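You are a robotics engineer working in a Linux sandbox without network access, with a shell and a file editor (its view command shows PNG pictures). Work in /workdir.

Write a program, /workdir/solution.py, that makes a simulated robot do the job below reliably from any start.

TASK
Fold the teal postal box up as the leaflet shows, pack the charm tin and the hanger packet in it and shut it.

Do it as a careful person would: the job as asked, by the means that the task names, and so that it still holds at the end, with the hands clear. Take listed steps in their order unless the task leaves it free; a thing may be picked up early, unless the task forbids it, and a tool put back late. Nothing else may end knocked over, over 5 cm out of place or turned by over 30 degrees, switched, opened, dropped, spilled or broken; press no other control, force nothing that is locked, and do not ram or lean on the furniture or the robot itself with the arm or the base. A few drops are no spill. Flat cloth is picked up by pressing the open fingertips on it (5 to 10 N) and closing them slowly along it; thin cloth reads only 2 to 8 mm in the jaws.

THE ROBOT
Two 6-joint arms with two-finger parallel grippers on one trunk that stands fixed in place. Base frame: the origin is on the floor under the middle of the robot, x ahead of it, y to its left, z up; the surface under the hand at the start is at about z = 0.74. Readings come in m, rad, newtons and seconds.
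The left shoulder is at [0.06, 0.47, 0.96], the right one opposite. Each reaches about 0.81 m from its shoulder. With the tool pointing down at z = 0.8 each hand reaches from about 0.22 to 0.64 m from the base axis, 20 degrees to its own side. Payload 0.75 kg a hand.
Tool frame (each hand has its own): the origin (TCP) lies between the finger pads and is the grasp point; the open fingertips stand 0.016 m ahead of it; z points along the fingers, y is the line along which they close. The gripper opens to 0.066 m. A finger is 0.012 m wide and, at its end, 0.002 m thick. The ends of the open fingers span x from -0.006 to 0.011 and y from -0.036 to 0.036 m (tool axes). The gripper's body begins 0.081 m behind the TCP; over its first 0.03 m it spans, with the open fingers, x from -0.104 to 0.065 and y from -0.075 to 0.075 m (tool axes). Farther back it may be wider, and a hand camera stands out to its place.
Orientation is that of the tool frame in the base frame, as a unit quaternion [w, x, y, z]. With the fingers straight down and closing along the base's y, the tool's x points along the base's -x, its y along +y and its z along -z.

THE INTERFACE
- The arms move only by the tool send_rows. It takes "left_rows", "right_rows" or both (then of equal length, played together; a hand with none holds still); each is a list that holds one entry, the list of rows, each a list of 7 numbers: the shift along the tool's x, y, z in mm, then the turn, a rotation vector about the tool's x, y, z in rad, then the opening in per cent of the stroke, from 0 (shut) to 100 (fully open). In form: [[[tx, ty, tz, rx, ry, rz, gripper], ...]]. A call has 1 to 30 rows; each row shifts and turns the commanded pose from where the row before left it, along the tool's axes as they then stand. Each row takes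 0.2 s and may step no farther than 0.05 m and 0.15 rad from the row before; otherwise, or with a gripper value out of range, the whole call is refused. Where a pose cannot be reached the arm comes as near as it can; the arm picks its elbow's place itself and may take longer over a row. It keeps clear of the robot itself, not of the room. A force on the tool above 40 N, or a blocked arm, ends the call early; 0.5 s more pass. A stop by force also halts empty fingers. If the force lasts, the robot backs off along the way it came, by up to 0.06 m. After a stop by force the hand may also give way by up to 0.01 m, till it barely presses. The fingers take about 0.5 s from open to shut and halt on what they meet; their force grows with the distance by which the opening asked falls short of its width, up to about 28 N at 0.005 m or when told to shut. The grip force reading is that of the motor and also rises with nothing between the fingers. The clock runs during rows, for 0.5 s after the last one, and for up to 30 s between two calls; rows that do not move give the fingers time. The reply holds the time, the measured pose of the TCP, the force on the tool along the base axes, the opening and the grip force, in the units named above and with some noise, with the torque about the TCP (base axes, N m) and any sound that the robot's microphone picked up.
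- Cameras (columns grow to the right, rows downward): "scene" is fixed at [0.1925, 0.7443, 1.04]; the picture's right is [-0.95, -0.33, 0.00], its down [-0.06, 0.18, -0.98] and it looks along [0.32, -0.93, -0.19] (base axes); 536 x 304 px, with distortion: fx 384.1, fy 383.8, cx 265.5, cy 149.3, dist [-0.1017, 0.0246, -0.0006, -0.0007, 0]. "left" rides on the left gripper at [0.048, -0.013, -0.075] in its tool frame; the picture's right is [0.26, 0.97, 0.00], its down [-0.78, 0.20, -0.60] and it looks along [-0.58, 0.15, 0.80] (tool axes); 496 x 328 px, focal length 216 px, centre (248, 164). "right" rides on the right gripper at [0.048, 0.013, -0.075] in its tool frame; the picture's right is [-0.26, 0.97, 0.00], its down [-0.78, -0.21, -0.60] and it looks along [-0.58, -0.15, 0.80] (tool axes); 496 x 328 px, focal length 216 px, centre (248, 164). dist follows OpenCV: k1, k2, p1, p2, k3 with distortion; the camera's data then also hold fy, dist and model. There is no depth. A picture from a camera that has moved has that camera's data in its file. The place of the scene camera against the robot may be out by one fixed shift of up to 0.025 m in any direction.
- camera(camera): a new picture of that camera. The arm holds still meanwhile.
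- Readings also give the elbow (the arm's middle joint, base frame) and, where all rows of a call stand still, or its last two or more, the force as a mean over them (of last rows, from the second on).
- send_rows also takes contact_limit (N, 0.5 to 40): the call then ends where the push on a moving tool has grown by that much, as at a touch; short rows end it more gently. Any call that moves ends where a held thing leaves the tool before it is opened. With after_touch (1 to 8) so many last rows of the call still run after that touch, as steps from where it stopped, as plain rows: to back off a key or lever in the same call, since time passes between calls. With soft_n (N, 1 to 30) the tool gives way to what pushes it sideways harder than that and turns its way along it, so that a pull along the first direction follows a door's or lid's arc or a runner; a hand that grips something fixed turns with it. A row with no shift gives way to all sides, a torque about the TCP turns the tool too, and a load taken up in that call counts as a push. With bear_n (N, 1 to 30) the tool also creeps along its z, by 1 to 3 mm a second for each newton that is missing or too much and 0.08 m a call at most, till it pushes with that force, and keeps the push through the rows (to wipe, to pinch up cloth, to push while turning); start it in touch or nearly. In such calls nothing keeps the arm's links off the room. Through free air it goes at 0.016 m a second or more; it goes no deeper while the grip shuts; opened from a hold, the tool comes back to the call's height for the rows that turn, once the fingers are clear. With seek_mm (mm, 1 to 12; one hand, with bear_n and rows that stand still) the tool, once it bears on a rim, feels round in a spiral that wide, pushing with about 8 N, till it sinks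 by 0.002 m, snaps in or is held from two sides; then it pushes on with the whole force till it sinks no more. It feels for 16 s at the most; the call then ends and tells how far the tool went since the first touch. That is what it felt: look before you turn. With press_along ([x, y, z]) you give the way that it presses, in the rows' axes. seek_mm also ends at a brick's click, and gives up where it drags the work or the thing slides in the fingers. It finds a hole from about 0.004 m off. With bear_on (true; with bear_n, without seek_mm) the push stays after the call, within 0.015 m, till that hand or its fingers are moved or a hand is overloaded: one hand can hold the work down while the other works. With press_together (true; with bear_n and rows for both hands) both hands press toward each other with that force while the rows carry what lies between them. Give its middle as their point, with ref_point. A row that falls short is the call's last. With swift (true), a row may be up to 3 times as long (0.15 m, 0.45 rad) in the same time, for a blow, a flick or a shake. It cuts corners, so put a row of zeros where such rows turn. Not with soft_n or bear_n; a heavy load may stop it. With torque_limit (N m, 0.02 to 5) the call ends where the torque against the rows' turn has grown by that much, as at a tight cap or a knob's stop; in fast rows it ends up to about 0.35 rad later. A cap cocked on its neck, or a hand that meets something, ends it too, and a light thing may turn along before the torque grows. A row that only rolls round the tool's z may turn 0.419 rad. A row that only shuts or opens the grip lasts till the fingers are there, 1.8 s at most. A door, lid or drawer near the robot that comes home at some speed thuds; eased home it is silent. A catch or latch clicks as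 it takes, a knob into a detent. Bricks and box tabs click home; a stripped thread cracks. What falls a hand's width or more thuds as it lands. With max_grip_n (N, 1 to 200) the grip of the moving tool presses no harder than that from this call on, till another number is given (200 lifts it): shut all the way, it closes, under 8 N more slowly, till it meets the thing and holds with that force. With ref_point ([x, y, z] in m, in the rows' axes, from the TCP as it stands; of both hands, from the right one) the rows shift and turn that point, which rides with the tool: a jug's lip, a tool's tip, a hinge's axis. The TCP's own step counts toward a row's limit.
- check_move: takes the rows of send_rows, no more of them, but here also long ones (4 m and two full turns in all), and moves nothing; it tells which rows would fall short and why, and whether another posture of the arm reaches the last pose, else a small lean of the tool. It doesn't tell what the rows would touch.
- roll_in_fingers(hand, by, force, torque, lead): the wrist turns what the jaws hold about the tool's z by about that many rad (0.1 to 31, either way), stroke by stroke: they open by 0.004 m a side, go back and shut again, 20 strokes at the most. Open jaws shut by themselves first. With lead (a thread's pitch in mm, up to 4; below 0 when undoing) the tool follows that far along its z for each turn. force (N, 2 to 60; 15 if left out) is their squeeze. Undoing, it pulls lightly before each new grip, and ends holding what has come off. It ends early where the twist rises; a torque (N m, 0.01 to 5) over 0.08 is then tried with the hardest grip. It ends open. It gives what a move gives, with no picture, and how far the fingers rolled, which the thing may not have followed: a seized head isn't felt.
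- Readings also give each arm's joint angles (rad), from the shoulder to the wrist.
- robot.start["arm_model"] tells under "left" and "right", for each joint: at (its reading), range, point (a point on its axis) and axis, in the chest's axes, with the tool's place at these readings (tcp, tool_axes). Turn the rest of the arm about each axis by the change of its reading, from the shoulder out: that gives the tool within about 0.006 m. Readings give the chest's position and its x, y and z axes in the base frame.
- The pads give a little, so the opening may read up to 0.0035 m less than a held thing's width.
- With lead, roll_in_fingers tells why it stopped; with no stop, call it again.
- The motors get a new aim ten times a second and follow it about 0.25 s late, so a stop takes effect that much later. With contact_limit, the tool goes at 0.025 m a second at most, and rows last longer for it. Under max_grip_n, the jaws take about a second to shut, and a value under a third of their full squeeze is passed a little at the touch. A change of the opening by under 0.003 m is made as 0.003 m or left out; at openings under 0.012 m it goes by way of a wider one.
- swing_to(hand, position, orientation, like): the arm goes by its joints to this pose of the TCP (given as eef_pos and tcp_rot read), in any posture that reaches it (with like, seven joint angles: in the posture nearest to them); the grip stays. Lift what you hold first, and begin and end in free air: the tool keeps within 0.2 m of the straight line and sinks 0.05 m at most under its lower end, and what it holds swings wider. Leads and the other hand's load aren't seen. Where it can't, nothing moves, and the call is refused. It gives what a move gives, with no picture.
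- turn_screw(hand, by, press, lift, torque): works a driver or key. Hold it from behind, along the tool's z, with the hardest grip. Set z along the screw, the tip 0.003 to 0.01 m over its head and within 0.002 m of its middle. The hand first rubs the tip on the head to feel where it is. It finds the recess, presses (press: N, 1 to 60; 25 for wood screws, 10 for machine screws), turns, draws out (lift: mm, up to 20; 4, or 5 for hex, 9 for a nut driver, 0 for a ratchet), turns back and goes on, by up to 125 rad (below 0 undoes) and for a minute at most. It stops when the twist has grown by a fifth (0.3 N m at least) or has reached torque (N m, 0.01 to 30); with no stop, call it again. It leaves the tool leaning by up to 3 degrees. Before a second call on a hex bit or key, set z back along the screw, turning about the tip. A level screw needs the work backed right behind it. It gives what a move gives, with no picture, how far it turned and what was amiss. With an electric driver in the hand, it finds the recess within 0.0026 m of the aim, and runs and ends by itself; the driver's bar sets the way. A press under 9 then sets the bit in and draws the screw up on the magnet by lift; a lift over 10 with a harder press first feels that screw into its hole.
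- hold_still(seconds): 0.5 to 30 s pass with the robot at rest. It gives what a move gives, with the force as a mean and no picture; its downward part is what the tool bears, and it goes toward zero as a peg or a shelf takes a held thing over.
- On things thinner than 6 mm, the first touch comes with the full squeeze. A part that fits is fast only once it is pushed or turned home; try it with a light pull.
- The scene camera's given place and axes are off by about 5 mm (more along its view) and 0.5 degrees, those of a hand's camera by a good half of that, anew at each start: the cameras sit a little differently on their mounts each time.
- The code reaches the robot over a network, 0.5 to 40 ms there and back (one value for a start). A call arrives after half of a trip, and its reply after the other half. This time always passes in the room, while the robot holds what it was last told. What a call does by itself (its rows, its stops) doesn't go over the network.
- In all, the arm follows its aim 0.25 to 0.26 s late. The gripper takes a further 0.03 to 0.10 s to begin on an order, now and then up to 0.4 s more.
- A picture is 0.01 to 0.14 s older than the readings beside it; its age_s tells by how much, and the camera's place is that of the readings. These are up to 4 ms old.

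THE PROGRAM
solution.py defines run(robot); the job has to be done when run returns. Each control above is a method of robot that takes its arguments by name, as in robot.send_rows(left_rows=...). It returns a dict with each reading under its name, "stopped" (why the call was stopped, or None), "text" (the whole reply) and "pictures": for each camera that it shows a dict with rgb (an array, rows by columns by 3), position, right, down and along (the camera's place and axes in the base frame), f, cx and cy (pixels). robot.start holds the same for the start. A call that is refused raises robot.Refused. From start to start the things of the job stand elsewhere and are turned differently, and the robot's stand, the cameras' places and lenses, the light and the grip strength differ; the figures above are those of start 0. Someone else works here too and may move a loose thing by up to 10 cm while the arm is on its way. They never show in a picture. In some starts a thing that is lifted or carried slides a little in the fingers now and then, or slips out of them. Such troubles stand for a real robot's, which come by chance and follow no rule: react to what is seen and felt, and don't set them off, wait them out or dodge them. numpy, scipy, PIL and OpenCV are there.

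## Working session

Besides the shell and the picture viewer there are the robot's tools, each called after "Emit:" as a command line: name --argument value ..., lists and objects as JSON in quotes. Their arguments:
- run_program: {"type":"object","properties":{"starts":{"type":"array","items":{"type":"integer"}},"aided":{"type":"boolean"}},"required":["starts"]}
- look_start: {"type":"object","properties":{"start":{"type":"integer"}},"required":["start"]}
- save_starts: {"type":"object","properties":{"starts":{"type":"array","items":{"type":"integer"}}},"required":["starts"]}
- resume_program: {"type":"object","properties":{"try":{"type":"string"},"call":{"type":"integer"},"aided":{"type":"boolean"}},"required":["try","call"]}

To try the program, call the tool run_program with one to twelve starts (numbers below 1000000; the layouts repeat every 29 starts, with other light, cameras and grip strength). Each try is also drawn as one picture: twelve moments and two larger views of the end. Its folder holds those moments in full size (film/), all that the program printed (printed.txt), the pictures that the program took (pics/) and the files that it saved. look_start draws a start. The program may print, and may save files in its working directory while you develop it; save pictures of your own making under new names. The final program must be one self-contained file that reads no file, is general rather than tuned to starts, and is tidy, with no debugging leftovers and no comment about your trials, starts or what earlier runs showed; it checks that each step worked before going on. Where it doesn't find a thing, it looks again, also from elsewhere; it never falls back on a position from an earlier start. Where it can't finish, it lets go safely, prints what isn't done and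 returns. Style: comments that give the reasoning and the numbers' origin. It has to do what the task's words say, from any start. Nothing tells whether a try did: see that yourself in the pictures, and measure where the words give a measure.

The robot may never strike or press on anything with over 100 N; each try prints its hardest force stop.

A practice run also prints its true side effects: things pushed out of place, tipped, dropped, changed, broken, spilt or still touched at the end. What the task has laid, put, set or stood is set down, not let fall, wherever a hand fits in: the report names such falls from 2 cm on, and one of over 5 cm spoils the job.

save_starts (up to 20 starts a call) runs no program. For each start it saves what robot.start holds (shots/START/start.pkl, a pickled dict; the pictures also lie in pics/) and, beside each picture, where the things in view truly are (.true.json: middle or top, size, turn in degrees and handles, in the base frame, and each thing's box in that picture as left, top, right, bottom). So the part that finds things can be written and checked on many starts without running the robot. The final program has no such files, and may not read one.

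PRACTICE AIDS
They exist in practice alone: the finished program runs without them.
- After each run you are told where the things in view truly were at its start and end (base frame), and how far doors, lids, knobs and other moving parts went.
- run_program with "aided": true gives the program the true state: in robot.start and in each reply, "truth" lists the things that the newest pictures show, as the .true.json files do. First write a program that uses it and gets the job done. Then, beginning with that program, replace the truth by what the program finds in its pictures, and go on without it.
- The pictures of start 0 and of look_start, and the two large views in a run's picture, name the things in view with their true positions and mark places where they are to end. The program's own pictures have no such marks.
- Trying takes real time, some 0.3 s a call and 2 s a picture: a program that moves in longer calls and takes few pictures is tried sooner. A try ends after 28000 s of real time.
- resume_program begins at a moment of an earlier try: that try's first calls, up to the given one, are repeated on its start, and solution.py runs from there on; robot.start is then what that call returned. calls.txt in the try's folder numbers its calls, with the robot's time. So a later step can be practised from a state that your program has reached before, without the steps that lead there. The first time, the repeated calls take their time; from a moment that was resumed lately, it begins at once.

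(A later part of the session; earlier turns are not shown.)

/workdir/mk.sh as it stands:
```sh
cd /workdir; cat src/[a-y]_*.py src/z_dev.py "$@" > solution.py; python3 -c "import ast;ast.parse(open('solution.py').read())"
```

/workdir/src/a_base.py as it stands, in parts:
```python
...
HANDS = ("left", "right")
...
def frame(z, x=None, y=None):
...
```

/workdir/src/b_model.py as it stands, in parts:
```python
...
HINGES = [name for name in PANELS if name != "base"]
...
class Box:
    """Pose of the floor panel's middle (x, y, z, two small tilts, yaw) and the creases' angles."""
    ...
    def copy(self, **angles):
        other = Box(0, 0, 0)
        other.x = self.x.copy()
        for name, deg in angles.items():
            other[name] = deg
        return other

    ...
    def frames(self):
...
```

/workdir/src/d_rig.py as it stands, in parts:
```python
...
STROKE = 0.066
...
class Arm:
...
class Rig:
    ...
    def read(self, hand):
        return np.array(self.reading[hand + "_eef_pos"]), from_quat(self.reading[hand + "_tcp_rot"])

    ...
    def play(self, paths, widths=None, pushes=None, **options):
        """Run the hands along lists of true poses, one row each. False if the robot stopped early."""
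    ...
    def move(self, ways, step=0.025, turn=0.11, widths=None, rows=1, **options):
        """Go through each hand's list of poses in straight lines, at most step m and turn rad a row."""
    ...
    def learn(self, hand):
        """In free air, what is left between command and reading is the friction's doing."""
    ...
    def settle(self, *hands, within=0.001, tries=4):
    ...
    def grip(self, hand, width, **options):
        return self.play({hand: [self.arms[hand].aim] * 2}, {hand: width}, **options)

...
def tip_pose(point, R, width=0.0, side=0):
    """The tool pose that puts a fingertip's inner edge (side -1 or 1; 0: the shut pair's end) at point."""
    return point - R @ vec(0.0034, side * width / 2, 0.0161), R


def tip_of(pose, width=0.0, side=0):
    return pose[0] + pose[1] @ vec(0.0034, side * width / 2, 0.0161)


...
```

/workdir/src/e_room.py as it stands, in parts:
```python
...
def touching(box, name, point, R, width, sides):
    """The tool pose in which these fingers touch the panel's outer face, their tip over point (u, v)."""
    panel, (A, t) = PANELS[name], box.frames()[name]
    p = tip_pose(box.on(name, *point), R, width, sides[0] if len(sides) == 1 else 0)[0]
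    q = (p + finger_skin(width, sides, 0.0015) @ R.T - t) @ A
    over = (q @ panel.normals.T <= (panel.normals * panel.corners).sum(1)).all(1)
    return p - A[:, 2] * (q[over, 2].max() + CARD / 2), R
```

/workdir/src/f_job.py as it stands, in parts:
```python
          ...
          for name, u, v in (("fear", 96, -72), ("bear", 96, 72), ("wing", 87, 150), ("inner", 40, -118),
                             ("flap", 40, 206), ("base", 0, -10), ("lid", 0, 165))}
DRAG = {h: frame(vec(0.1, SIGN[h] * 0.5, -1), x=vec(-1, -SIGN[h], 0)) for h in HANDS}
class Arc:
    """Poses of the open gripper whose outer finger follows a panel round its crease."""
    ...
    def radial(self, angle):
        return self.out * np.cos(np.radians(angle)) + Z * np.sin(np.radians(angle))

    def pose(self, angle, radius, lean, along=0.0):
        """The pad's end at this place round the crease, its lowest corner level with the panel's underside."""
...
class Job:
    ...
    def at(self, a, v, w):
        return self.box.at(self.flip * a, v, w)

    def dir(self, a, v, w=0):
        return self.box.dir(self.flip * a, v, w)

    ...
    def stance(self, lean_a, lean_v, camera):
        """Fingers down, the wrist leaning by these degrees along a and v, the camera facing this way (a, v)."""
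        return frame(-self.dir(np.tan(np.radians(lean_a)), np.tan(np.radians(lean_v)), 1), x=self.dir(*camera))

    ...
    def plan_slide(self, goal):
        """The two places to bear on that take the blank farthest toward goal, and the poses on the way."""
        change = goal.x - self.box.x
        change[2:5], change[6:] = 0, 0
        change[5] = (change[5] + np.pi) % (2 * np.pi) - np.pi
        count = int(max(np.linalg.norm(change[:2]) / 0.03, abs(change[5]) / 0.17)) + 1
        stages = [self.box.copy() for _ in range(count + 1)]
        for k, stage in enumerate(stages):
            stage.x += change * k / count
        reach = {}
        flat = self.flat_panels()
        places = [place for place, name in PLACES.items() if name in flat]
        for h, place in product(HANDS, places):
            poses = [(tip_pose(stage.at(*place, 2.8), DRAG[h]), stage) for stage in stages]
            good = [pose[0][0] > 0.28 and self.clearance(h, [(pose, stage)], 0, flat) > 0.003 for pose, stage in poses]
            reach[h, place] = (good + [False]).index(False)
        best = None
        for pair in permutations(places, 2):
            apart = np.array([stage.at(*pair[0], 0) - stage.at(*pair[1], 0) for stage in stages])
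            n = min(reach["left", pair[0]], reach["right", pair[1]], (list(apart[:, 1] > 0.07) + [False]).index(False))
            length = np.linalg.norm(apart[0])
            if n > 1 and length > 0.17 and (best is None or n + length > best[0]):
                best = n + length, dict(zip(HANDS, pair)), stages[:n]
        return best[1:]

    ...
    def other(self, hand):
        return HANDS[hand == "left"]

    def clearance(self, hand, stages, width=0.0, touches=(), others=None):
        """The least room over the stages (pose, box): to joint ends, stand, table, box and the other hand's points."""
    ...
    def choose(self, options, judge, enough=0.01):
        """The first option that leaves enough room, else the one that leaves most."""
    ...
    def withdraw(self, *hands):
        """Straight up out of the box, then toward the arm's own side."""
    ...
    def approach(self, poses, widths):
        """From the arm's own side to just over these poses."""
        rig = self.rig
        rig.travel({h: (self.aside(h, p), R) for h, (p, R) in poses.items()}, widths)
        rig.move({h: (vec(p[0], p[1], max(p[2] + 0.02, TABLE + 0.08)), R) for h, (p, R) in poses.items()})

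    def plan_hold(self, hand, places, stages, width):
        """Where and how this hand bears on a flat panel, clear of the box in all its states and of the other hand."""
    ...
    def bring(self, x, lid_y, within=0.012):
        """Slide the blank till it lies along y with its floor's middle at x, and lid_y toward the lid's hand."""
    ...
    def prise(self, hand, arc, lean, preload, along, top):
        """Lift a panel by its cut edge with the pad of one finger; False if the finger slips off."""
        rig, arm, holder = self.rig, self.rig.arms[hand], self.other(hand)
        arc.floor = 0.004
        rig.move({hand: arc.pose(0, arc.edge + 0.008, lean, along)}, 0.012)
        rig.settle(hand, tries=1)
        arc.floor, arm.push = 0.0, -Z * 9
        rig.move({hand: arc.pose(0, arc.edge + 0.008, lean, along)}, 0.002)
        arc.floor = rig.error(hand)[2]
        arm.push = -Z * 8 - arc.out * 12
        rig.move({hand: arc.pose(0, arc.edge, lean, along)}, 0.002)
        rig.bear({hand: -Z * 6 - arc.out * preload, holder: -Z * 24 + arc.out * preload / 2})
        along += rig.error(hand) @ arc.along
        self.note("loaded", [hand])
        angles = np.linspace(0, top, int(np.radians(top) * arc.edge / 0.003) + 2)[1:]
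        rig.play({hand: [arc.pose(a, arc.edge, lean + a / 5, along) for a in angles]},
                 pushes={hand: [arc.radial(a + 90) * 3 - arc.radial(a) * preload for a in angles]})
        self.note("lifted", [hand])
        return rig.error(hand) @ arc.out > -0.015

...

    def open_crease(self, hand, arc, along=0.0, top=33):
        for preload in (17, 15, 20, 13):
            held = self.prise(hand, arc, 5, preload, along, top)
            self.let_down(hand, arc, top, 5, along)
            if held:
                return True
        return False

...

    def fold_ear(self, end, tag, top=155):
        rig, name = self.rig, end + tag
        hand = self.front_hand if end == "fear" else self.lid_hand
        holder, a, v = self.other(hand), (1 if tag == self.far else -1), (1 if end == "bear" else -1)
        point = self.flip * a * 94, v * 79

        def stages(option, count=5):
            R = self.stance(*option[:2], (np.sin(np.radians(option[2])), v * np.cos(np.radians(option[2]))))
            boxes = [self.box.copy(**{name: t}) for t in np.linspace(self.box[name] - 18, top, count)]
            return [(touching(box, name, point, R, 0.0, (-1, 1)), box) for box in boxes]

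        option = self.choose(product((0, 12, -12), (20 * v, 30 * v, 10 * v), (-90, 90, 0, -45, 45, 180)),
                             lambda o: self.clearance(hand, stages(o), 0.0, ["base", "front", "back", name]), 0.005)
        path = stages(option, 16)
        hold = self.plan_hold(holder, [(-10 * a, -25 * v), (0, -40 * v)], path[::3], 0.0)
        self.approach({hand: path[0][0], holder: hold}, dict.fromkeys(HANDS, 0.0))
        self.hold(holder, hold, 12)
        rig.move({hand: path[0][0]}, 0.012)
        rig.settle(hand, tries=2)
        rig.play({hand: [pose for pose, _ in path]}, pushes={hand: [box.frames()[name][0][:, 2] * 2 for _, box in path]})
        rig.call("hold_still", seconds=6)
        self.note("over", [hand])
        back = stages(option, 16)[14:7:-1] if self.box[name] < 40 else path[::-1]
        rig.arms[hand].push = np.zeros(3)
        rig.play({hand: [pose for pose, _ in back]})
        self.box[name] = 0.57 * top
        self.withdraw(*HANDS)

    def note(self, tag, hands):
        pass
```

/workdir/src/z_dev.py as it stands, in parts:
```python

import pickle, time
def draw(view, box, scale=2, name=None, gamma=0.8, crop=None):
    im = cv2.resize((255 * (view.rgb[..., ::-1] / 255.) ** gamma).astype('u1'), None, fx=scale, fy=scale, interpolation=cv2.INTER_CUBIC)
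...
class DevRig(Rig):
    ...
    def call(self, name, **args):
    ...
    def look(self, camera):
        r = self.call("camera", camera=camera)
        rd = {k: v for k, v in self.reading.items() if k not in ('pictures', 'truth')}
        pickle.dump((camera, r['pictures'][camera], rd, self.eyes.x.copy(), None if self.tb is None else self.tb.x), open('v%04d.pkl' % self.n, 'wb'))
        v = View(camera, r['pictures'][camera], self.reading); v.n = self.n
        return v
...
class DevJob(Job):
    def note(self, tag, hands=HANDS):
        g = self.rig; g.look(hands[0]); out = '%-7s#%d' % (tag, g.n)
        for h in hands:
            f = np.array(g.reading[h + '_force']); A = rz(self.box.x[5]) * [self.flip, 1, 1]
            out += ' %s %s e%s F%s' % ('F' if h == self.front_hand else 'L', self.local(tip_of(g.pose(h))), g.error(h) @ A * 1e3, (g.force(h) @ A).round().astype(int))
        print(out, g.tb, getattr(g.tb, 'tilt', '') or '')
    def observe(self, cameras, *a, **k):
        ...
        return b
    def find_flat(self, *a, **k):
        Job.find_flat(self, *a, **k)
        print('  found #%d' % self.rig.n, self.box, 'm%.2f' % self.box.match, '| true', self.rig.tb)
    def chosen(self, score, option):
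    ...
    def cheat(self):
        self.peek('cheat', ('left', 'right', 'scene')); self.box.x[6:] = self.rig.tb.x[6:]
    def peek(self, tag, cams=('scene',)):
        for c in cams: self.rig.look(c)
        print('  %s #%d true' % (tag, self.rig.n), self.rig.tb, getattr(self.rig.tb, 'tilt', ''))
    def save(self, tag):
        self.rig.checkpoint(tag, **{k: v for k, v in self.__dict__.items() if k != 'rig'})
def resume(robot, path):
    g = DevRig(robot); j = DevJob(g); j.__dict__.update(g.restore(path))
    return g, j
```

View /workdir/tmp/m.png

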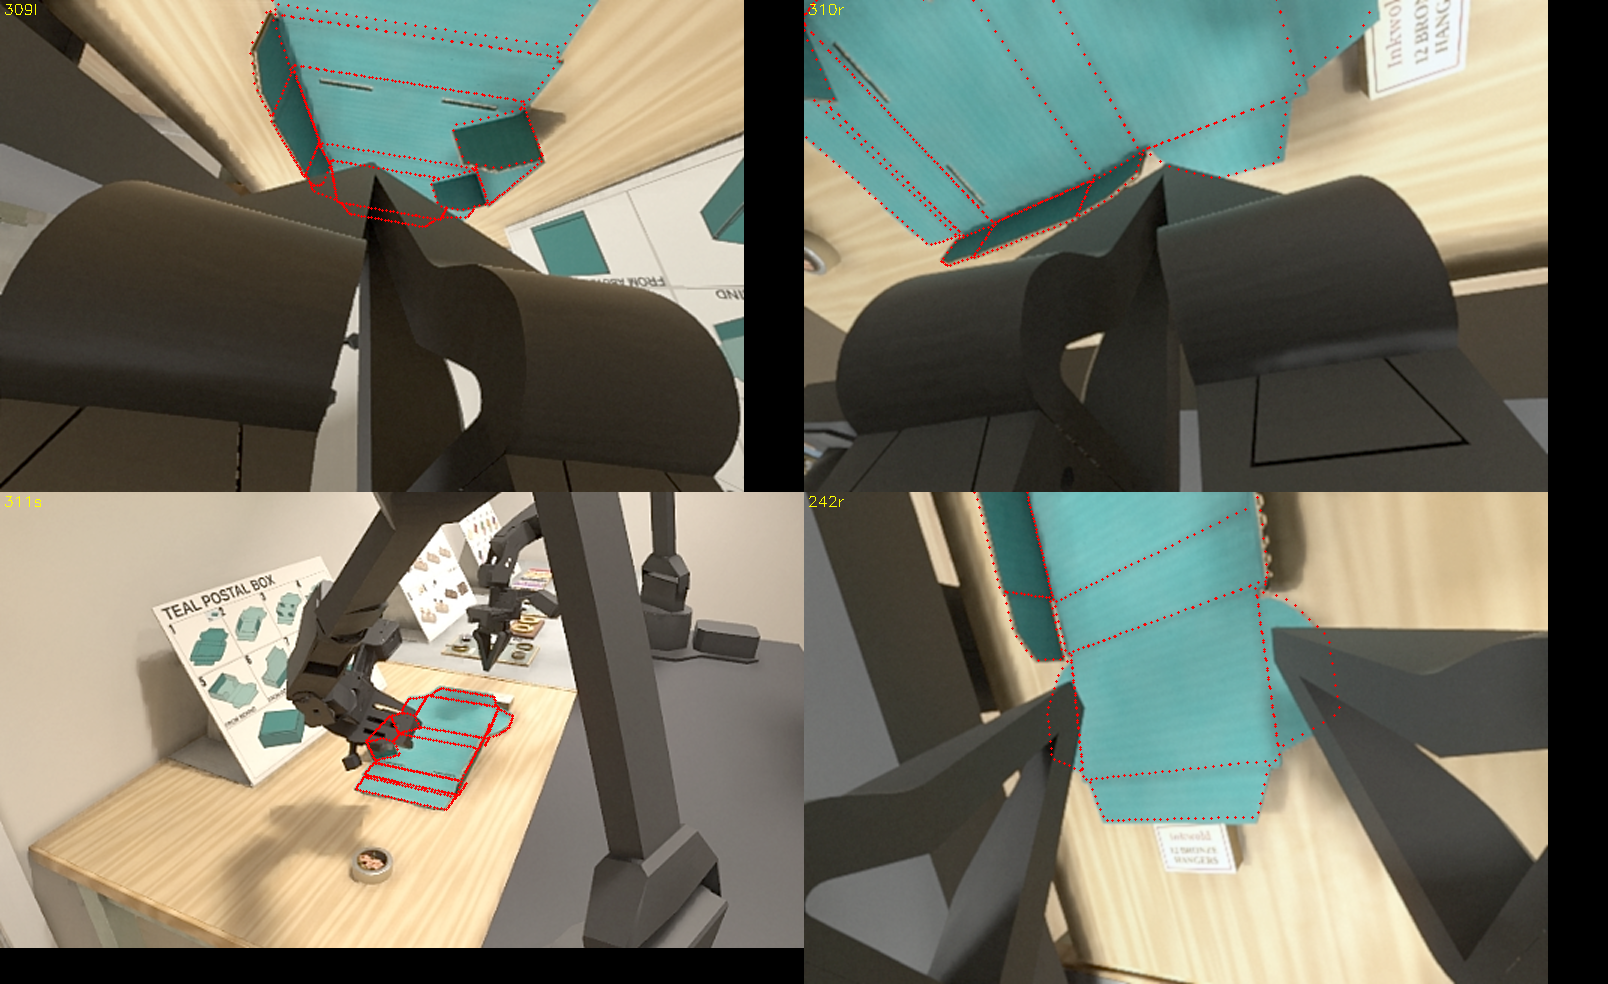

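```bash
cd /workdir
python3 - <<'E'
s=open('src/f_job.py').read()
a=s.index('    def fold_ear(');b=s.index('    def note(')
s=s[:a]+'''    def fold_ear(self, end, tag, top=155):
        rig, name = self.rig, end + tag
        hand = self.front_hand if end == "fear" else self.lid_hand
        holder, a, v = self.other(hand), (1 if tag == self.far else -1), (1 if end == "bear" else -1)
        point = self.flip * a * 86.5, v * (88.5 if end == "bear" else 90.5)

        def stages(option, first, last, count):
            away, own, camera = np.radians(option)
            out = []
            for angle in np.linspace(first, last, count):
                t = np.radians(np.clip(angle, 0, 130))
                wrist = Z + self.dir(a * np.cos(t), v * np.sin(t)) * np.tan(away) + self.own(hand) * np.tan(own)
                box = self.box.copy(**{name: angle})
                R = frame(-wrist, x=self.dir(np.sin(camera), v * np.cos(camera)))
                out.append((touching(box, name, point, R, 0.0, (-1, 1)), box))
            return out

        first = self.box[name] - 15
        option = self.choose(product((27, 20), (12, 22), (-90 * a, 90 * a, -135 * a, 135 * a, 0, 180)), lambda o: self.clearance(
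            hand, stages(o, first, top, 5), 0.0, ["base", "front", "back", name]), 0.004)
        path = stages(option, first, top, 20)
        hold = self.plan_hold(holder, [(-10 * a, -25 * v), (0, -40 * v)], path[::4], 0.0)
        self.approach({hand: path[0][0], holder: hold}, dict.fromkeys(HANDS, 0.0))
        self.hold(holder, hold, 16)
        rig.move({hand: path[0][0]}, 0.012)
        rig.settle(hand, tries=2)
        for part in (path[:7], path[7:13], path[13:]):
            rig.play({hand: [pose for pose, _ in part]}, pushes={hand: [box.frames()[name][0][:, 2] * 3 for _, box in part]})
            self.note("ear", [hand])
        rig.call("hold_still", seconds=6)
        rig.arms[hand].push = np.zeros(3)
        rig.play({hand: [pose for pose, _ in stages(option, top, 0.57 * top - 15, 8)]})
        self.box[name] = 0.57 * top
        self.withdraw(*HANDS)

'''+s[b:]
s=s.replace('''                    pushes={hand: [arc''','''                    pushes={hand: [arc''')
open('src/f_job.py','w').write(s)
s=open('src/z_dev.py').read()
s=s.replace('''self.box.x[6:] = self.rig.tb.x[6:]''','''self.box.x[5:] = self.rig.tb.x[5:]; self.box.x[:2] = self.rig.tb.x[:2] + [0.0018, -0.002]''')
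s=s.replace('''    def find_flat(self, *a, **k):
''','''    def find_flat(self, *a, **k):
        if CHEAT: return self.cheat()
''')
s=s.replace("import pickle, time","import pickle, time\nCHEAT = True")
s=s.replace("g.tb, getattr(g.tb, 'tilt', '') or '')","delta(g))")
s=s.replace("print('  %s #%d true' % (tag, self.rig.n), self.rig.tb, getattr(self.rig.tb, 'tilt', ''))","print('  %s #%d' % (tag, self.rig.n), delta(self.rig))")
s+='''def delta(g):
    """what changed in the truth since it was last printed"""
    b = g.tb
    if b is None: return ''
    old = getattr(g, 'said', Box(0, 0, 0)); out = ''
    if np.abs(b.x[:2] - old.x[:2]).max() > 0.0015 or abs(np.sin(b.x[5] - old.x[5])) > 0.02: out = '(%.3f %.3f %.0f) ' % (*b.x[:2], np.degrees(b.x[5])); old.x[:6] = b.x[:6]
    for n in HINGES:
        if abs(b[n] - old[n]) > 1.2: out += '%s=%.0f ' % (n, b[n]); old[n] = b[n]
    g.said = old
    return out + ('tilt%s' % b.tilt if getattr(b, 'tilt', 0) else '')
'''
open('src/z_dev.py','w').write(s)
E
cat > tmp/e.py <<'E'
def run(robot):
    g,j=resume(robot,'027_start10/ck_sides.pkl')
    j.cheat()
    for tag in (j.far,j.near):
        if tag==j.near: j.bring(0.375,0)
        for end in ('fear','bear'):
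            j.fold_ear(end,tag);j.cheat()
    j.save('ears')
E
sh mk.sh tmp/cal.py tmp/e.py
```

```text
(no output)
```

Emit:
resume_program --try "027_start10" --call 243 --aided true

```text
start 10: the program crashed; ended at 374 s after 45 calls; force stops 0; side effects: none; picture: runs/028_start10/film.png
truly, at the start (base frame, m): teal postal box middle [0.332, -0.012, 0.741], turned -106.0 degrees; charm tin middle [0.35, 0.272, 0.748], turned -37.0 degrees; teal postal box inside top [0.333, -0.012, 0.743], turned -106.0 degrees; hanger packet middle [0.331, -0.245, 0.748], turned -1.0 degrees; teal postal box left side middle [0.358, 0.081, 0.741], turned to 0.0 degrees (shut 90.0, open 0.0); teal postal box left front ear middle [0.285, 0.101, 0.741], turned to -0.0 degrees (shut 90.0, open 0.0); teal postal box right back ear middle [0.376, -0.124, 0.741], turned to 0.0 degrees (shut 90.0, open 0.0); teal postal box left back ear middle [0.428, 0.061, 0.741], turned to 0.0 degrees (shut 90.0, open 0.0); teal postal box right lid wing middle [0.448, -0.133, 0.741], turned to 0.0 degrees (shut 90.0, open 0.0); teal postal box front wall middle [0.261, 0.008, 0.741], turned to -0.0 degrees (shut 90.0, open 0.0); teal postal box right side middle [0.306, -0.104, 0.741], turned to 0.0 degrees (shut 90.0, open 0.0); teal postal box wall top middle [0.239, 0.014, 0.741], turned to -0.0 degrees (shut 90.0, open 0.0); teal postal box inner wall middle [0.217, 0.02, 0.741], turned to 0.0 degrees (shut 90.0, open 0.0); teal postal box back wall middle [0.403, -0.032, 0.741], turned to -0.0 degrees (shut 90.0, open 0.0); teal postal box lid middle [0.469, -0.05, 0.741], turned to -0.0 degrees (shut 90.0, open 0.0); teal postal box left lid wing middle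 [0.494, 0.032, 0.741], turned to 0.0 degrees (shut 90.0, open 0.0)
truly, at the end (base frame, m): teal postal box middle [0.338, -0.003, 0.742], turned 176.0 degrees; charm tin middle [0.35, 0.272, 0.748], turned -37.0 degrees; teal postal box inside top [0.338, -0.005, 0.743], turned 176.0 degrees; hanger packet middle [0.331, -0.245, 0.748], turned -1.0 degrees; teal postal box left lid wing middle [0.414, -0.152, 0.751], turned to 0.0 degrees (shut 90.0, open 0.0); teal postal box lid middle [0.329, -0.144, 0.751], turned to 11.2 degrees (shut 90.0, open 0.0); teal postal box lid flap middle [0.324, -0.207, 0.764], turned to 0.9 degrees (shut 90.0, open 0.0); teal postal box inner wall middle [0.347, 0.116, 0.742], turned to 0.0 degrees (shut 90.0, open 0.0); teal postal box left back ear middle [0.398, -0.055, 0.768], turned to 97.5 degrees (shut 90.0, open 0.0); teal postal box wall top middle [0.345, 0.093, 0.742], turned to -0.0 degrees (shut 90.0, open 0.0); teal postal box right front ear middle [0.264, 0.077, 0.761], turned to -1.2 degrees (shut 90.0, open 0.0); teal postal box front wall middle [0.344, 0.07, 0.742], turned to 0.1 degrees (shut 90.0, open 0.0); teal postal box back wall middle [0.333, -0.077, 0.741], turned to -0.0 degrees (shut 90.0, open 0.0); teal postal box left front ear middle [0.403, 0.043, 0.768], turned to 91.2 degrees (shut 90.0, open 0.0); teal postal box left side middle [0.422, -0.009, 0.76], turned to 68.5 degrees (shut 90.0, open 0.0); teal postal box right lid wing middle [0.243, -0.141, 0.752], turned to 0.0 degrees (shut 90.0, open 0.0)
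truly, parts that move: teal postal box left side turns from 90 (shut) to 0 (open) degrees: 0 at the start, 0 to 126.8 on the way, 68.5 at the end; teal postal box left front ear turns from 90 (shut) to 0 (open) degrees: -0 at the start, -0 to 155.2 on the way, 91.2 at the end; teal postal box right back ear turns from 90 (shut) to 0 (open) degrees: 0 at the start, -2.7 to 0 on the way, -1.2 at the end; teal postal box left back ear turns from 90 (shut) to 0 (open) degrees: 0 at the start, 0 to 165.6 on the way, 97.5 at the end; teal postal box right lid wing turns from 90 (shut) to 0 (open) degrees: 0 at the start, 0 to 0 on the way, 0 at the end; teal postal box front wall turns from 90 (shut) to 0 (open) degrees: -0 at the start, -0 to 0.1 on the way, 0.1 at the end; teal postal box right side turns from 90 (shut) to 0 (open) degrees: 0 at the start, 0 to 135.6 on the way, 80 at the end; teal postal box wall top turns from 90 (shut) to 0 (open) degrees: -0 at the start, -0 to -0 on the way, -0 at the end
  cheat #246 (0.342 -0.004 176) lid=11 sideR=80 sideL=75 
  chose (20, 12, 180) 0.005
  chose ((-10, 25), 35, 0, -90) 0.012
ear    #257 F [ 57.8 -83.   14.8] e[-4.2  4.6 -0.9] F[-2  0  3] sideL=82 fearL=42 
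ear    #259 F [ 36.8 -49.5  21.6] e[-3.6  5.1  0.1] F[-1 -1  3] sideL=74 fearL=101 
ear    #261 F [ 61.5 -18.5  16.9] e[ 2.5 -1.9  0.4] F[ 2  2 -1] sideL=70 fearL=154 
  cheat #267 (0.341 -0.007 176) sideL=68 fearL=91 
  chose (20, 12, -90) 0.011
  chose ((-10, -25), 35, 0, -45) 0.010
ear    #278 L [62.6 81.2 16.2] e[-3.8 -5.9 -0.3] F[-3  3  5] sideL=81 bearL=37 
ear    #280 L [44.4 48.7 25.8] e[-0.8 -4.2  0.6] F[-3  4  5] sideL=77 bearL=99 
ear    #282 L [65.1 19.3 17. ] e[ 4.   0.6 -1.7] F[-3  5  6] sideL=68 bearL=164 
  cheat #288 (0.338 -0.003 176) bearL=98 
Traceback (most recent call last):
  File "solution.py", line 1309, in run
    if tag==j.near: j.bring(0.375,0)
                    ~~~~~~~^^^^^^^^^
  File "solution.py", line 1047, in bring
    self.slide(goal)
    ~~~~~~~~~~^^^^^^
  File "solution.py", line 948, in slide
    places, stages = self.plan_slide(goal)
                     ~~~~~~~~~~~~~~~^^^^^^
  File "solution.py", line 943, in plan_slide
    return best[1:]
           ~~~~^^^^
TypeError: 'NoneType' object is not subscriptable
```

```bash
cd /workdir && python3 - <<'E'
s=open('src/f_job.py').read()
s=s.replace('''("flap", 40, 206), ("base", 0, -10), ("lid", 0, 165))}''','''("flap", 40, 206), ("base", 0, -10), ("back", 0, 80), ("lid", 0, 165))}''')
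s=s.replace('length > 0.17 and','length > 0.08 and')
open('src/f_job.py','w').write(s)
E
cat > tmp/e.py <<'E'
def run(robot):
    g,j=resume(robot,'027_start10/ck_sides.pkl')
    j.cheat()
    for tag in (j.far,j.near):
        if tag==j.near: j.bring(0.375,0)
        for end in ('fear','bear'):
            j.fold_ear(end,tag,152);j.cheat()
    j.save('ears')
E
sh mk.sh tmp/cal.py tmp/e.py
```

```text
(no output)
```

Emit:
resume_program --try "027_start10" --call 243 --aided true

```text
start 10: the program ran to its end; ended at 461 s after 104 calls; force stops 0; side effects: none; picture: runs/029_start10/film.png
truly, at the start (base frame, m): teal postal box middle [0.332, -0.012, 0.741], turned -106.0 degrees; charm tin middle [0.35, 0.272, 0.748], turned -37.0 degrees; teal postal box inside top [0.333, -0.012, 0.743], turned -106.0 degrees; hanger packet middle [0.331, -0.245, 0.748], turned -1.0 degrees; teal postal box left side middle [0.358, 0.081, 0.741], turned to 0.0 degrees (shut 90.0, open 0.0); teal postal box left front ear middle [0.285, 0.101, 0.741], turned to -0.0 degrees (shut 90.0, open 0.0); teal postal box right back ear middle [0.376, -0.124, 0.741], turned to 0.0 degrees (shut 90.0, open 0.0); teal postal box left back ear middle [0.428, 0.061, 0.741], turned to 0.0 degrees (shut 90.0, open 0.0); teal postal box right lid wing middle [0.448, -0.133, 0.741], turned to 0.0 degrees (shut 90.0, open 0.0); teal postal box front wall middle [0.261, 0.008, 0.741], turned to -0.0 degrees (shut 90.0, open 0.0); teal postal box right side middle [0.306, -0.104, 0.741], turned to 0.0 degrees (shut 90.0, open 0.0); teal postal box wall top middle [0.239, 0.014, 0.741], turned to -0.0 degrees (shut 90.0, open 0.0); teal postal box inner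 wall middle [0.217, 0.02, 0.741], turned to 0.0 degrees (shut 90.0, open 0.0); teal postal box back wall middle [0.403, -0.032, 0.741], turned to -0.0 degrees (shut 90.0, open 0.0); teal postal box lid middle [0.469, -0.05, 0.741], turned to -0.0 degrees (shut 90.0, open 0.0); teal postal box left lid wing middle [0.494, 0.032, 0.741], turned to 0.0 degrees (shut 90.0, open 0.0)
truly, at the end (base frame, m): teal postal box middle [0.373, 0.0, 0.742], turned 179.0 degrees; charm tin middle [0.35, 0.272, 0.748], turned -37.0 degrees; teal postal box inside top [0.373, -0.001, 0.743], turned 179.0 degrees; hanger packet middle [0.331, -0.245, 0.748], turned -1.0 degrees; teal postal box lid flap middle [0.369, -0.204, 0.764], turned to 0.9 degrees (shut 90.0, open 0.0); teal postal box lid middle [0.37, -0.141, 0.751], turned to 11.3 degrees (shut 90.0, open 0.0); teal postal box right lid wing middle [0.284, -0.142, 0.752], turned to 0.0 degrees (shut 90.0, open 0.0); teal postal box inner wall middle [0.375, 0.119, 0.742], turned to 0.0 degrees (shut 90.0, open 0.0); teal postal box wall top middle [0.374, 0.097, 0.742], turned to -0.0 degrees (shut 90.0, open 0.0); teal postal box right back ear middle [0.31, -0.046, 0.767], turned to 97.5 degrees (shut 90.0, open 0.0); teal postal box back wall middle [0.372, -0.073, 0.742], turned to -0.0 degrees (shut 90.0, open 0.0); teal postal box front wall middle [0.374, 0.074, 0.742], turned to 0.0 degrees (shut 90.0, open 0.0); teal postal box left front ear middle [0.435, 0.049, 0.768], turned to 92.0 degrees (shut 90.0, open 0.0); teal postal box left lid wing middle [0.456, -0.145, 0.752], turned to 0.0 degrees (shut 90.0, open 0.0); teal postal box right front ear middle [0.314, 0.049, 0.768], turned to 96.3 degrees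 (shut 90.0, open 0.0); teal postal box left back ear middle [0.435, -0.05, 0.768], turned to 93.3 degrees (shut 90.0, open 0.0)
truly, parts that move: teal postal box left side turns from 90 (shut) to 0 (open) degrees: 0 at the start, 0 to 87.7 on the way, 68.5 at the end; teal postal box left front ear turns from 90 (shut) to 0 (open) degrees: -0 at the start, -0 to 156.7 on the way, 92 at the end; teal postal box right back ear turns from 90 (shut) to 0 (open) degrees: 0 at the start, -1.2 to 165.2 on the way, 97.5 at the end; teal postal box left back ear turns from 90 (shut) to 0 (open) degrees: 0 at the start, 0 to 158.8 on the way, 93.3 at the end; teal postal box right lid wing turns from 90 (shut) to 0 (open) degrees: 0 at the start, 0 to 0 on the way, 0 at the end; teal postal box front wall turns from 90 (shut) to 0 (open) degrees: -0 at the start, -0 to 0.1 on the way, 0 at the end; teal postal box right side turns from 90 (shut) to 0 (open) degrees: 0 at the start, 0 to 87.3 on the way, 71.4 at the end; teal postal box wall top turns from 90 (shut) to 0 (open) degrees: -0 at the start, -0 to -0 on the way, -0 at the end
  cheat #246 (0.342 -0.004 176) lid=11 sideR=80 sideL=75 
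  chose (20, 12, 90) 0.004
  chose ((-10, 25), 35, 0, -45) 0.013
ear    #256 F [ 61.1 -83.2  14.8] e[-2.7  5.6 -0.3] F[-4 -2  4] sideL=88 fearL=39 
ear    #258 F [ 40.3 -50.   22.7] e[-0.4  4.1  1.2] F[-2 -1  3] sideL=79 fearL=97 
ear    #260 F [ 59.8 -18.2  18.6] e[3.5 0.1 1.2] F[-1 -1  1] sideL=70 fearL=155 
  #263 ['left hand out of reach, approached as far as the arm can: row 10 (row 10: joint 6 at its end (1 is at the shoulder); short by 0.01 m and 0.017 rad)']
  cheat #266 (0.340 -0.007 176) fearL=92 
  chose (20, 12, -90) 0.011
  chose ((-10, -25), 35, 0, -45) 0.013
ear    #277 L [62.1 82.6 20.3] e[-4.  -4.4  4.3] F[ 1 -4 -5] sideL=81 bearL=37 
ear    #279 L [43.3 50.9 29.8] e[-1.2 -3.1  5.7] F[ 3 -7 -8] sideL=77 bearL=93 
ear    #281 L [62.  21.  18.5] e[ 3.2  1.2 -0.2] F[0 0 1] sideL=69 bearL=157 
  cheat #287 (0.338 -0.003 176) bearL=93 
  cheat #307 (0.377 0.002 179) 
  chose (20, 12, -90) -0.004
  chose ((10, 25), 35, 0, 180) 0.010
ear    #318 F [-58.4 -86.5  16.9] e[3.9 1.7 2.8] F[0 0 0] (0.377 0.000 179) sideR=87 fearR=36 
ear    #320 F [-39.7 -50.2  19.8] e[-0.7  4.1  1.6] F[-2 -2  2] sideR=85 fearR=92 
ear    #322 F [-61.4 -15.3  13.2] e[-6.6  3.1 -2.4] F[-2 -2  3] sideR=75 fearR=164 
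  cheat #328 (0.375 -0.003 179) fearR=96 
  chose (20, 12, -90) -0.018
  chose ((0, -40), 35, 0, -90) 0.018
  #335 ["right hand out of reach, approached as far as the arm can: row 4 (row 4: the arm would meet the robot's body; short by 0.012 m and 0.0 rad)"]
  #336 ["right hand out of reach, approached as far as the arm can: row 1 (row 1: the arm would meet the robot's body; short by 0.029 m and 0.017 rad)"]
ear    #337 L [-101.2   86.5   28.2] e[0. 0. 0.] F[0 0 0] 
ear    #339 L [-43.1  50.7  13. ] e[-0.6 -3.7 -7.8] F[-10  17  25] sideR=87 bearR=93 
ear    #341 L [-61.3  17.8   5.9] e[ -4.2  -2.3 -11.1] F[-8 15 21] sideR=75 bearR=163 
  cheat #347 (0.373 0.000 179) sideR=71 bearR=98 
CHECKPOINT ears call 347
```

```bash
cd /workdir
python3 - <<'E'
s=open('src/f_job.py').read()
b=s.index('    def note(')
s=s[:b]+'''    def raise_front(self):
        rig, hand, holder = self.rig, self.front_hand, self.lid_hand

        def arc_of(option):
            return Arc(self.box, "front", 0.0828, X, 0.04, *option)

        def stages(option):
            return [(arc_of(option).pose(t, r, lean), self.box.copy(front=min(t, 90)))
                    for t, r, lean in ((0, 0.09, 5), (0, 0.09, 25), (60, 0.07, 25), (100, 0.07, 25))]

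        option = self.choose(product((0, 12, -12), (-1, 1)),
                             lambda o: self.clearance(hand, stages(o), 0.04, ["base", "front", "top", "inner"]), 0.005)
        arc = arc_of(option)
        hold = self.plan_hold(holder, [(0, 30), (0, 40)], stages(option), 0.04)
        self.approach({hand: arc.pose(0, 0.09, 5), holder: hold}, {hand: arc.width, holder: 0.0})
        self.hold(holder, hold, 20)
        if self.open_crease(hand, arc, top=30, preloads=(12, 10, 15, 12)):
            arc.edge = 0.078
            self.prise(hand, arc, 25, 5, 0.0, 30)
            for angles in (np.linspace(35, 65, 8), np.linspace(70, 100, 8)):
                rig.play({hand: [arc.pose(t, 0.07, 28) for t in angles]}, pushes={hand: [arc.radial(t + 90) * 3 for t in angles]})
                self.note("front", [hand])
            rig.call("hold_still", seconds=6)
            rig.arms[hand].push = np.zeros(3)
            rig.move({hand: [arc.pose(75, 0.075, 28), arc.pose(50, 0.09, 28), arc.pose(50, 0.125, 28)]}, 0.012)
            self.note("free", [hand])

    def straddle(self, roll, front=91):
        """Pose and opening that put the inner finger on the inner wall and the outer one behind the front wall."""
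        box = self.box.copy(front=front, top=roll / 2, inner=roll / 2)
        R = self.stance(0, -np.interp(roll, (90, 150), (25, 0)), (-1, 0))
        inner = int(np.sign(R[:, 1] @ self.dir(0, 1)))
        tip = tip_of(touching(box, "inner", (0, -127), R, 0.0, (inner,)))
        wall = self.at(0, -55.6 - np.interp(roll, (75, 100), (5, 0)), 0)
        width = np.clip((tip - wall) @ self.dir(0, 1) / abs(R[:, 1] @ self.dir(0, 1)), 0.0 if roll > 90 else 0.04, STROKE)
        return tip_pose(tip, R, width, inner), width, box

'''+s[b:]
s=s.replace('''along=0.0, top=33):
        for preload in (17, 15, 20, 13):''','''along=0.0, top=33, preloads=(17, 15, 20, 13)):
        for preload in preloads:''')
open('src/f_job.py','w').write(s)
E
cat > tmp/e.py <<'E'
def run(robot):
    g,j=resume(robot,'029_start10/ck_ears.pkl')
    for h in HANDS: g.arms[h].lags=Arm(h).lags;g.arms[h].turn_trim*=0
    j.raise_front();j.cheat();j.save('front')
    h=j.front_hand;b=j.box;r0=b['top']+b['inner']
    st=[j.straddle(r0,b['front']-15),j.straddle(r0,b['front']+15),j.straddle(max(r0,40),88)]+[j.straddle(r) for r in (60,75,90,105,120,135,150,165,180)]
    print([round(1e3*j.clearance(h,[(p,bx)],w,['inner','front','top'])) for p,w,bx in st],[round(w*1e3) for p,w,bx in st])
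    p=st[0][0];g.move({h:[(p[0]+Z*0.06,p[1]),p]},widths={h:st[0][1]})
    for p,w,bx in st[1:]:
        g.arms[h].push=bx.frames()['inner'][0][:,2]*3*(w>0.035)
        g.move({h:p},0.004,widths={h:w});j.note('r%.0f'%(bx['top']*2),[h]);g.look('scene')
    g.grip(h,0.0);j.note('shut',[h]);print(g.width(h))
    g.grip(h,0.03);j.note('open',[h])
    j.withdraw(*HANDS);j.cheat();j.save('rolled')
E
sh mk.sh tmp/cal.py tmp/e.py
```

```text
(no output)
```

Emit:
resume_program --try "029_start10" --call 347 --aided true

```text
start 10: the program ran to its end; ended at 541 s after 86 calls; force stops 2, the hardest at 40 N; side effects: none; picture: runs/030_start10/film.png
truly, at the start (base frame, m): teal postal box middle [0.332, -0.012, 0.741], turned -106.0 degrees; charm tin middle [0.35, 0.272, 0.748], turned -37.0 degrees; teal postal box inside top [0.333, -0.012, 0.743], turned -106.0 degrees; hanger packet middle [0.331, -0.245, 0.748], turned -1.0 degrees; teal postal box left side middle [0.358, 0.081, 0.741], turned to 0.0 degrees (shut 90.0, open 0.0); teal postal box left front ear middle [0.285, 0.101, 0.741], turned to -0.0 degrees (shut 90.0, open 0.0); teal postal box right back ear middle [0.376, -0.124, 0.741], turned to 0.0 degrees (shut 90.0, open 0.0); teal postal box left back ear middle [0.428, 0.061, 0.741], turned to 0.0 degrees (shut 90.0, open 0.0); teal postal box right lid wing middle [0.448, -0.133, 0.741], turned to 0.0 degrees (shut 90.0, open 0.0); teal postal box front wall middle [0.261, 0.008, 0.741], turned to -0.0 degrees (shut 90.0, open 0.0); teal postal box right side middle [0.306, -0.104, 0.741], turned to 0.0 degrees (shut 90.0, open 0.0); teal postal box wall top middle [0.239, 0.014, 0.741], turned to -0.0 degrees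 (shut 90.0, open 0.0); teal postal box inner wall middle [0.217, 0.02, 0.741], turned to 0.0 degrees (shut 90.0, open 0.0); teal postal box back wall middle [0.403, -0.032, 0.741], turned to -0.0 degrees (shut 90.0, open 0.0); teal postal box lid middle [0.469, -0.05, 0.741], turned to -0.0 degrees (shut 90.0, open 0.0); teal postal box left lid wing middle [0.494, 0.032, 0.741], turned to 0.0 degrees (shut 90.0, open 0.0)
truly, at the end (base frame, m): teal postal box middle [0.376, 0.0, 0.742], turned 178.0 degrees; charm tin middle [0.35, 0.272, 0.748], turned -37.0 degrees; teal postal box inside top [0.375, -0.002, 0.743], turned 178.0 degrees; hanger packet middle [0.331, -0.245, 0.748], turned -1.0 degrees; teal postal box inner wall middle [0.377, 0.073, 0.799], turned to 6.0 degrees (shut 90.0, open 0.0); teal postal box wall top middle [0.378, 0.076, 0.777], turned to 38.8 degrees (shut 90.0, open 0.0); teal postal box lid flap middle [0.37, -0.204, 0.764], turned to 0.9 degrees (shut 90.0, open 0.0); teal postal box lid middle [0.372, -0.142, 0.751], turned to 11.3 degrees (shut 90.0, open 0.0); teal postal box front wall middle [0.377, 0.065, 0.758], turned to 54.5 degrees (shut 90.0, open 0.0); teal postal box left lid wing middle [0.458, -0.146, 0.752], turned to 0.0 degrees (shut 90.0, open 0.0); teal postal box left front ear middle [0.435, 0.048, 0.766], turned to 92.1 degrees (shut 90.0, open 0.0); teal postal box right front ear middle [0.319, 0.049, 0.766], turned to 96.4 degrees (shut 90.0, open 0.0); teal postal box left back ear middle [0.434, -0.051, 0.766], turned to 93.2 degrees (shut 90.0, open 0.0); teal postal box back wall middle [0.374, -0.074, 0.742], turned to -0.0 degrees (shut 90.0, open 0.0); teal postal box right lid wing middle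 [0.286, -0.142, 0.752], turned to 0.0 degrees (shut 90.0, open 0.0); teal postal box right back ear middle [0.315, -0.047, 0.765], turned to 97.4 degrees (shut 90.0, open 0.0)
truly, parts that move: teal postal box left side turns from 90 (shut) to 0 (open) degrees: 0 at the start, 0 to 87.7 on the way, 75.1 at the end; teal postal box left front ear turns from 90 (shut) to 0 (open) degrees: -0 at the start, -0 to 156.7 on the way, 92.1 at the end; teal postal box right back ear turns from 90 (shut) to 0 (open) degrees: 0 at the start, -1.2 to 165.2 on the way, 97.4 at the end; teal postal box left back ear turns from 90 (shut) to 0 (open) degrees: 0 at the start, 0 to 158.8 on the way, 93.2 at the end; teal postal box right lid wing turns from 90 (shut) to 0 (open) degrees: 0 at the start, 0 to 0 on the way, 0 at the end; teal postal box front wall turns from 90 (shut) to 0 (open) degrees: -0 at the start, -0.1 to 101.5 on the way, 54.5 at the end; teal postal box right side turns from 90 (shut) to 0 (open) degrees: 0 at the start, 0 to 87.3 on the way, 77 at the end; teal postal box wall top turns from 90 (shut) to 0 (open) degrees: -0 at the start, -0 to 82.8 on the way, 38.8 at the end
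.5  0.1] F[-1  9 -5] top=12 
lifted #371 F [ -3.9 -90.6  54.7] e[-5.7 14.9  7.2] F[-1  3 -5] front=22 top=37 inner=10 
loaded #379 F [  -3.6 -106.5   11.1] e[-3.5  7.3  0.2] F[-2 -2  0] front=6 top=17 inner=2 
lifted #381 F [ -4.9 -95.6  59.7] e[-1.5  8.6  7.5] F[ 1  3 -5] front=25 top=29 inner=6 
front  #383 F [  2.2 -64.9  78. ] e[2.2 1.  2.5] F[-1  2  0] front=48 top=37 inner=10 
front  #385 F [  1.7 -23.   81.9] e[1.7 1.1 0.8] F[-2  0  1] front=85 top=33 
free   #388 F [   2.7 -114.9  115.7] e[2.5 1.7 7.9] F[ 2  4 -9] front=49 top=18 inner=2 
  cheat #391 
CHECKPOINT front call 391
[40, 47, 42, 37, 33, 28, 25, 23, 20, 18, 14, 12] [40, 40, 40, 40, 41, 40, 36, 33, 28, 23, 17, 10]
r20    #394 F [  0.7 -94.   68.5] e[0.6 4.6 7.7] F[ 2  5 -8] front=66 
r40    #397 F [ -0.6 -57.6  58.3] e[-0.6 -0.6 -3. ] F[-2  0  2] front=94 top=24 inner=4 fearR=102 fearL=102 
r60    #400 F [ -0.5 -46.9  51.2] e[-0.5 -1.7 -1. ] F[ 1  3 -3] front=98 top=37 inner=9 fearR=118 fearL=114 
r75    #403 F [ -0.4 -42.   46. ] e[-0.4  0.   1.1] F[ 1  3 -5] front=100 top=45 inner=12 sideR=70 fearR=128 fearL=124 
r90    #406 F [  0.  -39.5  42.7] e[0.  0.1 5.2] F[  4   6 -12] front=101 top=48 inner=15 fearR=134 sideL=71 fearL=131 
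r105   #409 F [  0.3 -37.   44.2] e[ 0.2  1.4 11.7] F[  8  10 -21] inner=17 fearL=134 
r120   #412 F [  0.8 -34.8  45.7] e[ 0.6  4.5 18.4] F[  9  12 -24] top=50 inner=18 fearR=138 sideL=72 fearL=136 
  #414 ['stopped in row 2 (left hand): the force on the tool passed its limit at 40 N (the readings are from after the stop); the commanded pose is now the mea']
r135   #415 F [  0.5 -32.7  47.1] e[0. 0. 0.] F[0 0 0] (0.376 0.002 179) top=51 sideR=71 fearR=139 fearL=138 
  #417 ['stopped in row 8 (left hand): the force on the tool passed its limit at 40 N (the readings are from after the stop); the commanded pose is now the mea']
r150   #418 F [  2.  -28.5  47.6] e[0. 0. 0.] F[0 0 0] top=54 sideR=73 fearR=142 sideL=74 fearL=141 
r165   #421 F [  2.  -26.1  47.1] e[ 1.3 20.1 32.1] F[  3  -1 -26] top=56 sideR=75 sideL=75 fearL=143 
r180   #424 F [  1.7 -25.3  47.1] e[ 1.  24.3 34.1] F[  1  -5 -25] front=99 top=59 inner=16 
shut   #427 F [  1.5 -25.5  47.3] e[ 0.7 24.1 34.2] F[  1  -4 -25] front=97 top=62 fearR=141 fearL=141 
0.0
open   #429 F [  1.6 -27.1  47.9] e[ 0.8 22.4 34.9] F[  3  -2 -28] front=79 top=83 inner=11 sideR=77 fearR=127 sideL=77 fearL=127 
  cheat #433 (0.376 0.000 178) front=54 top=39 inner=6 fearR=96 sideL=75 fearL=92 
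CHECKPOINT rolled call 433
```

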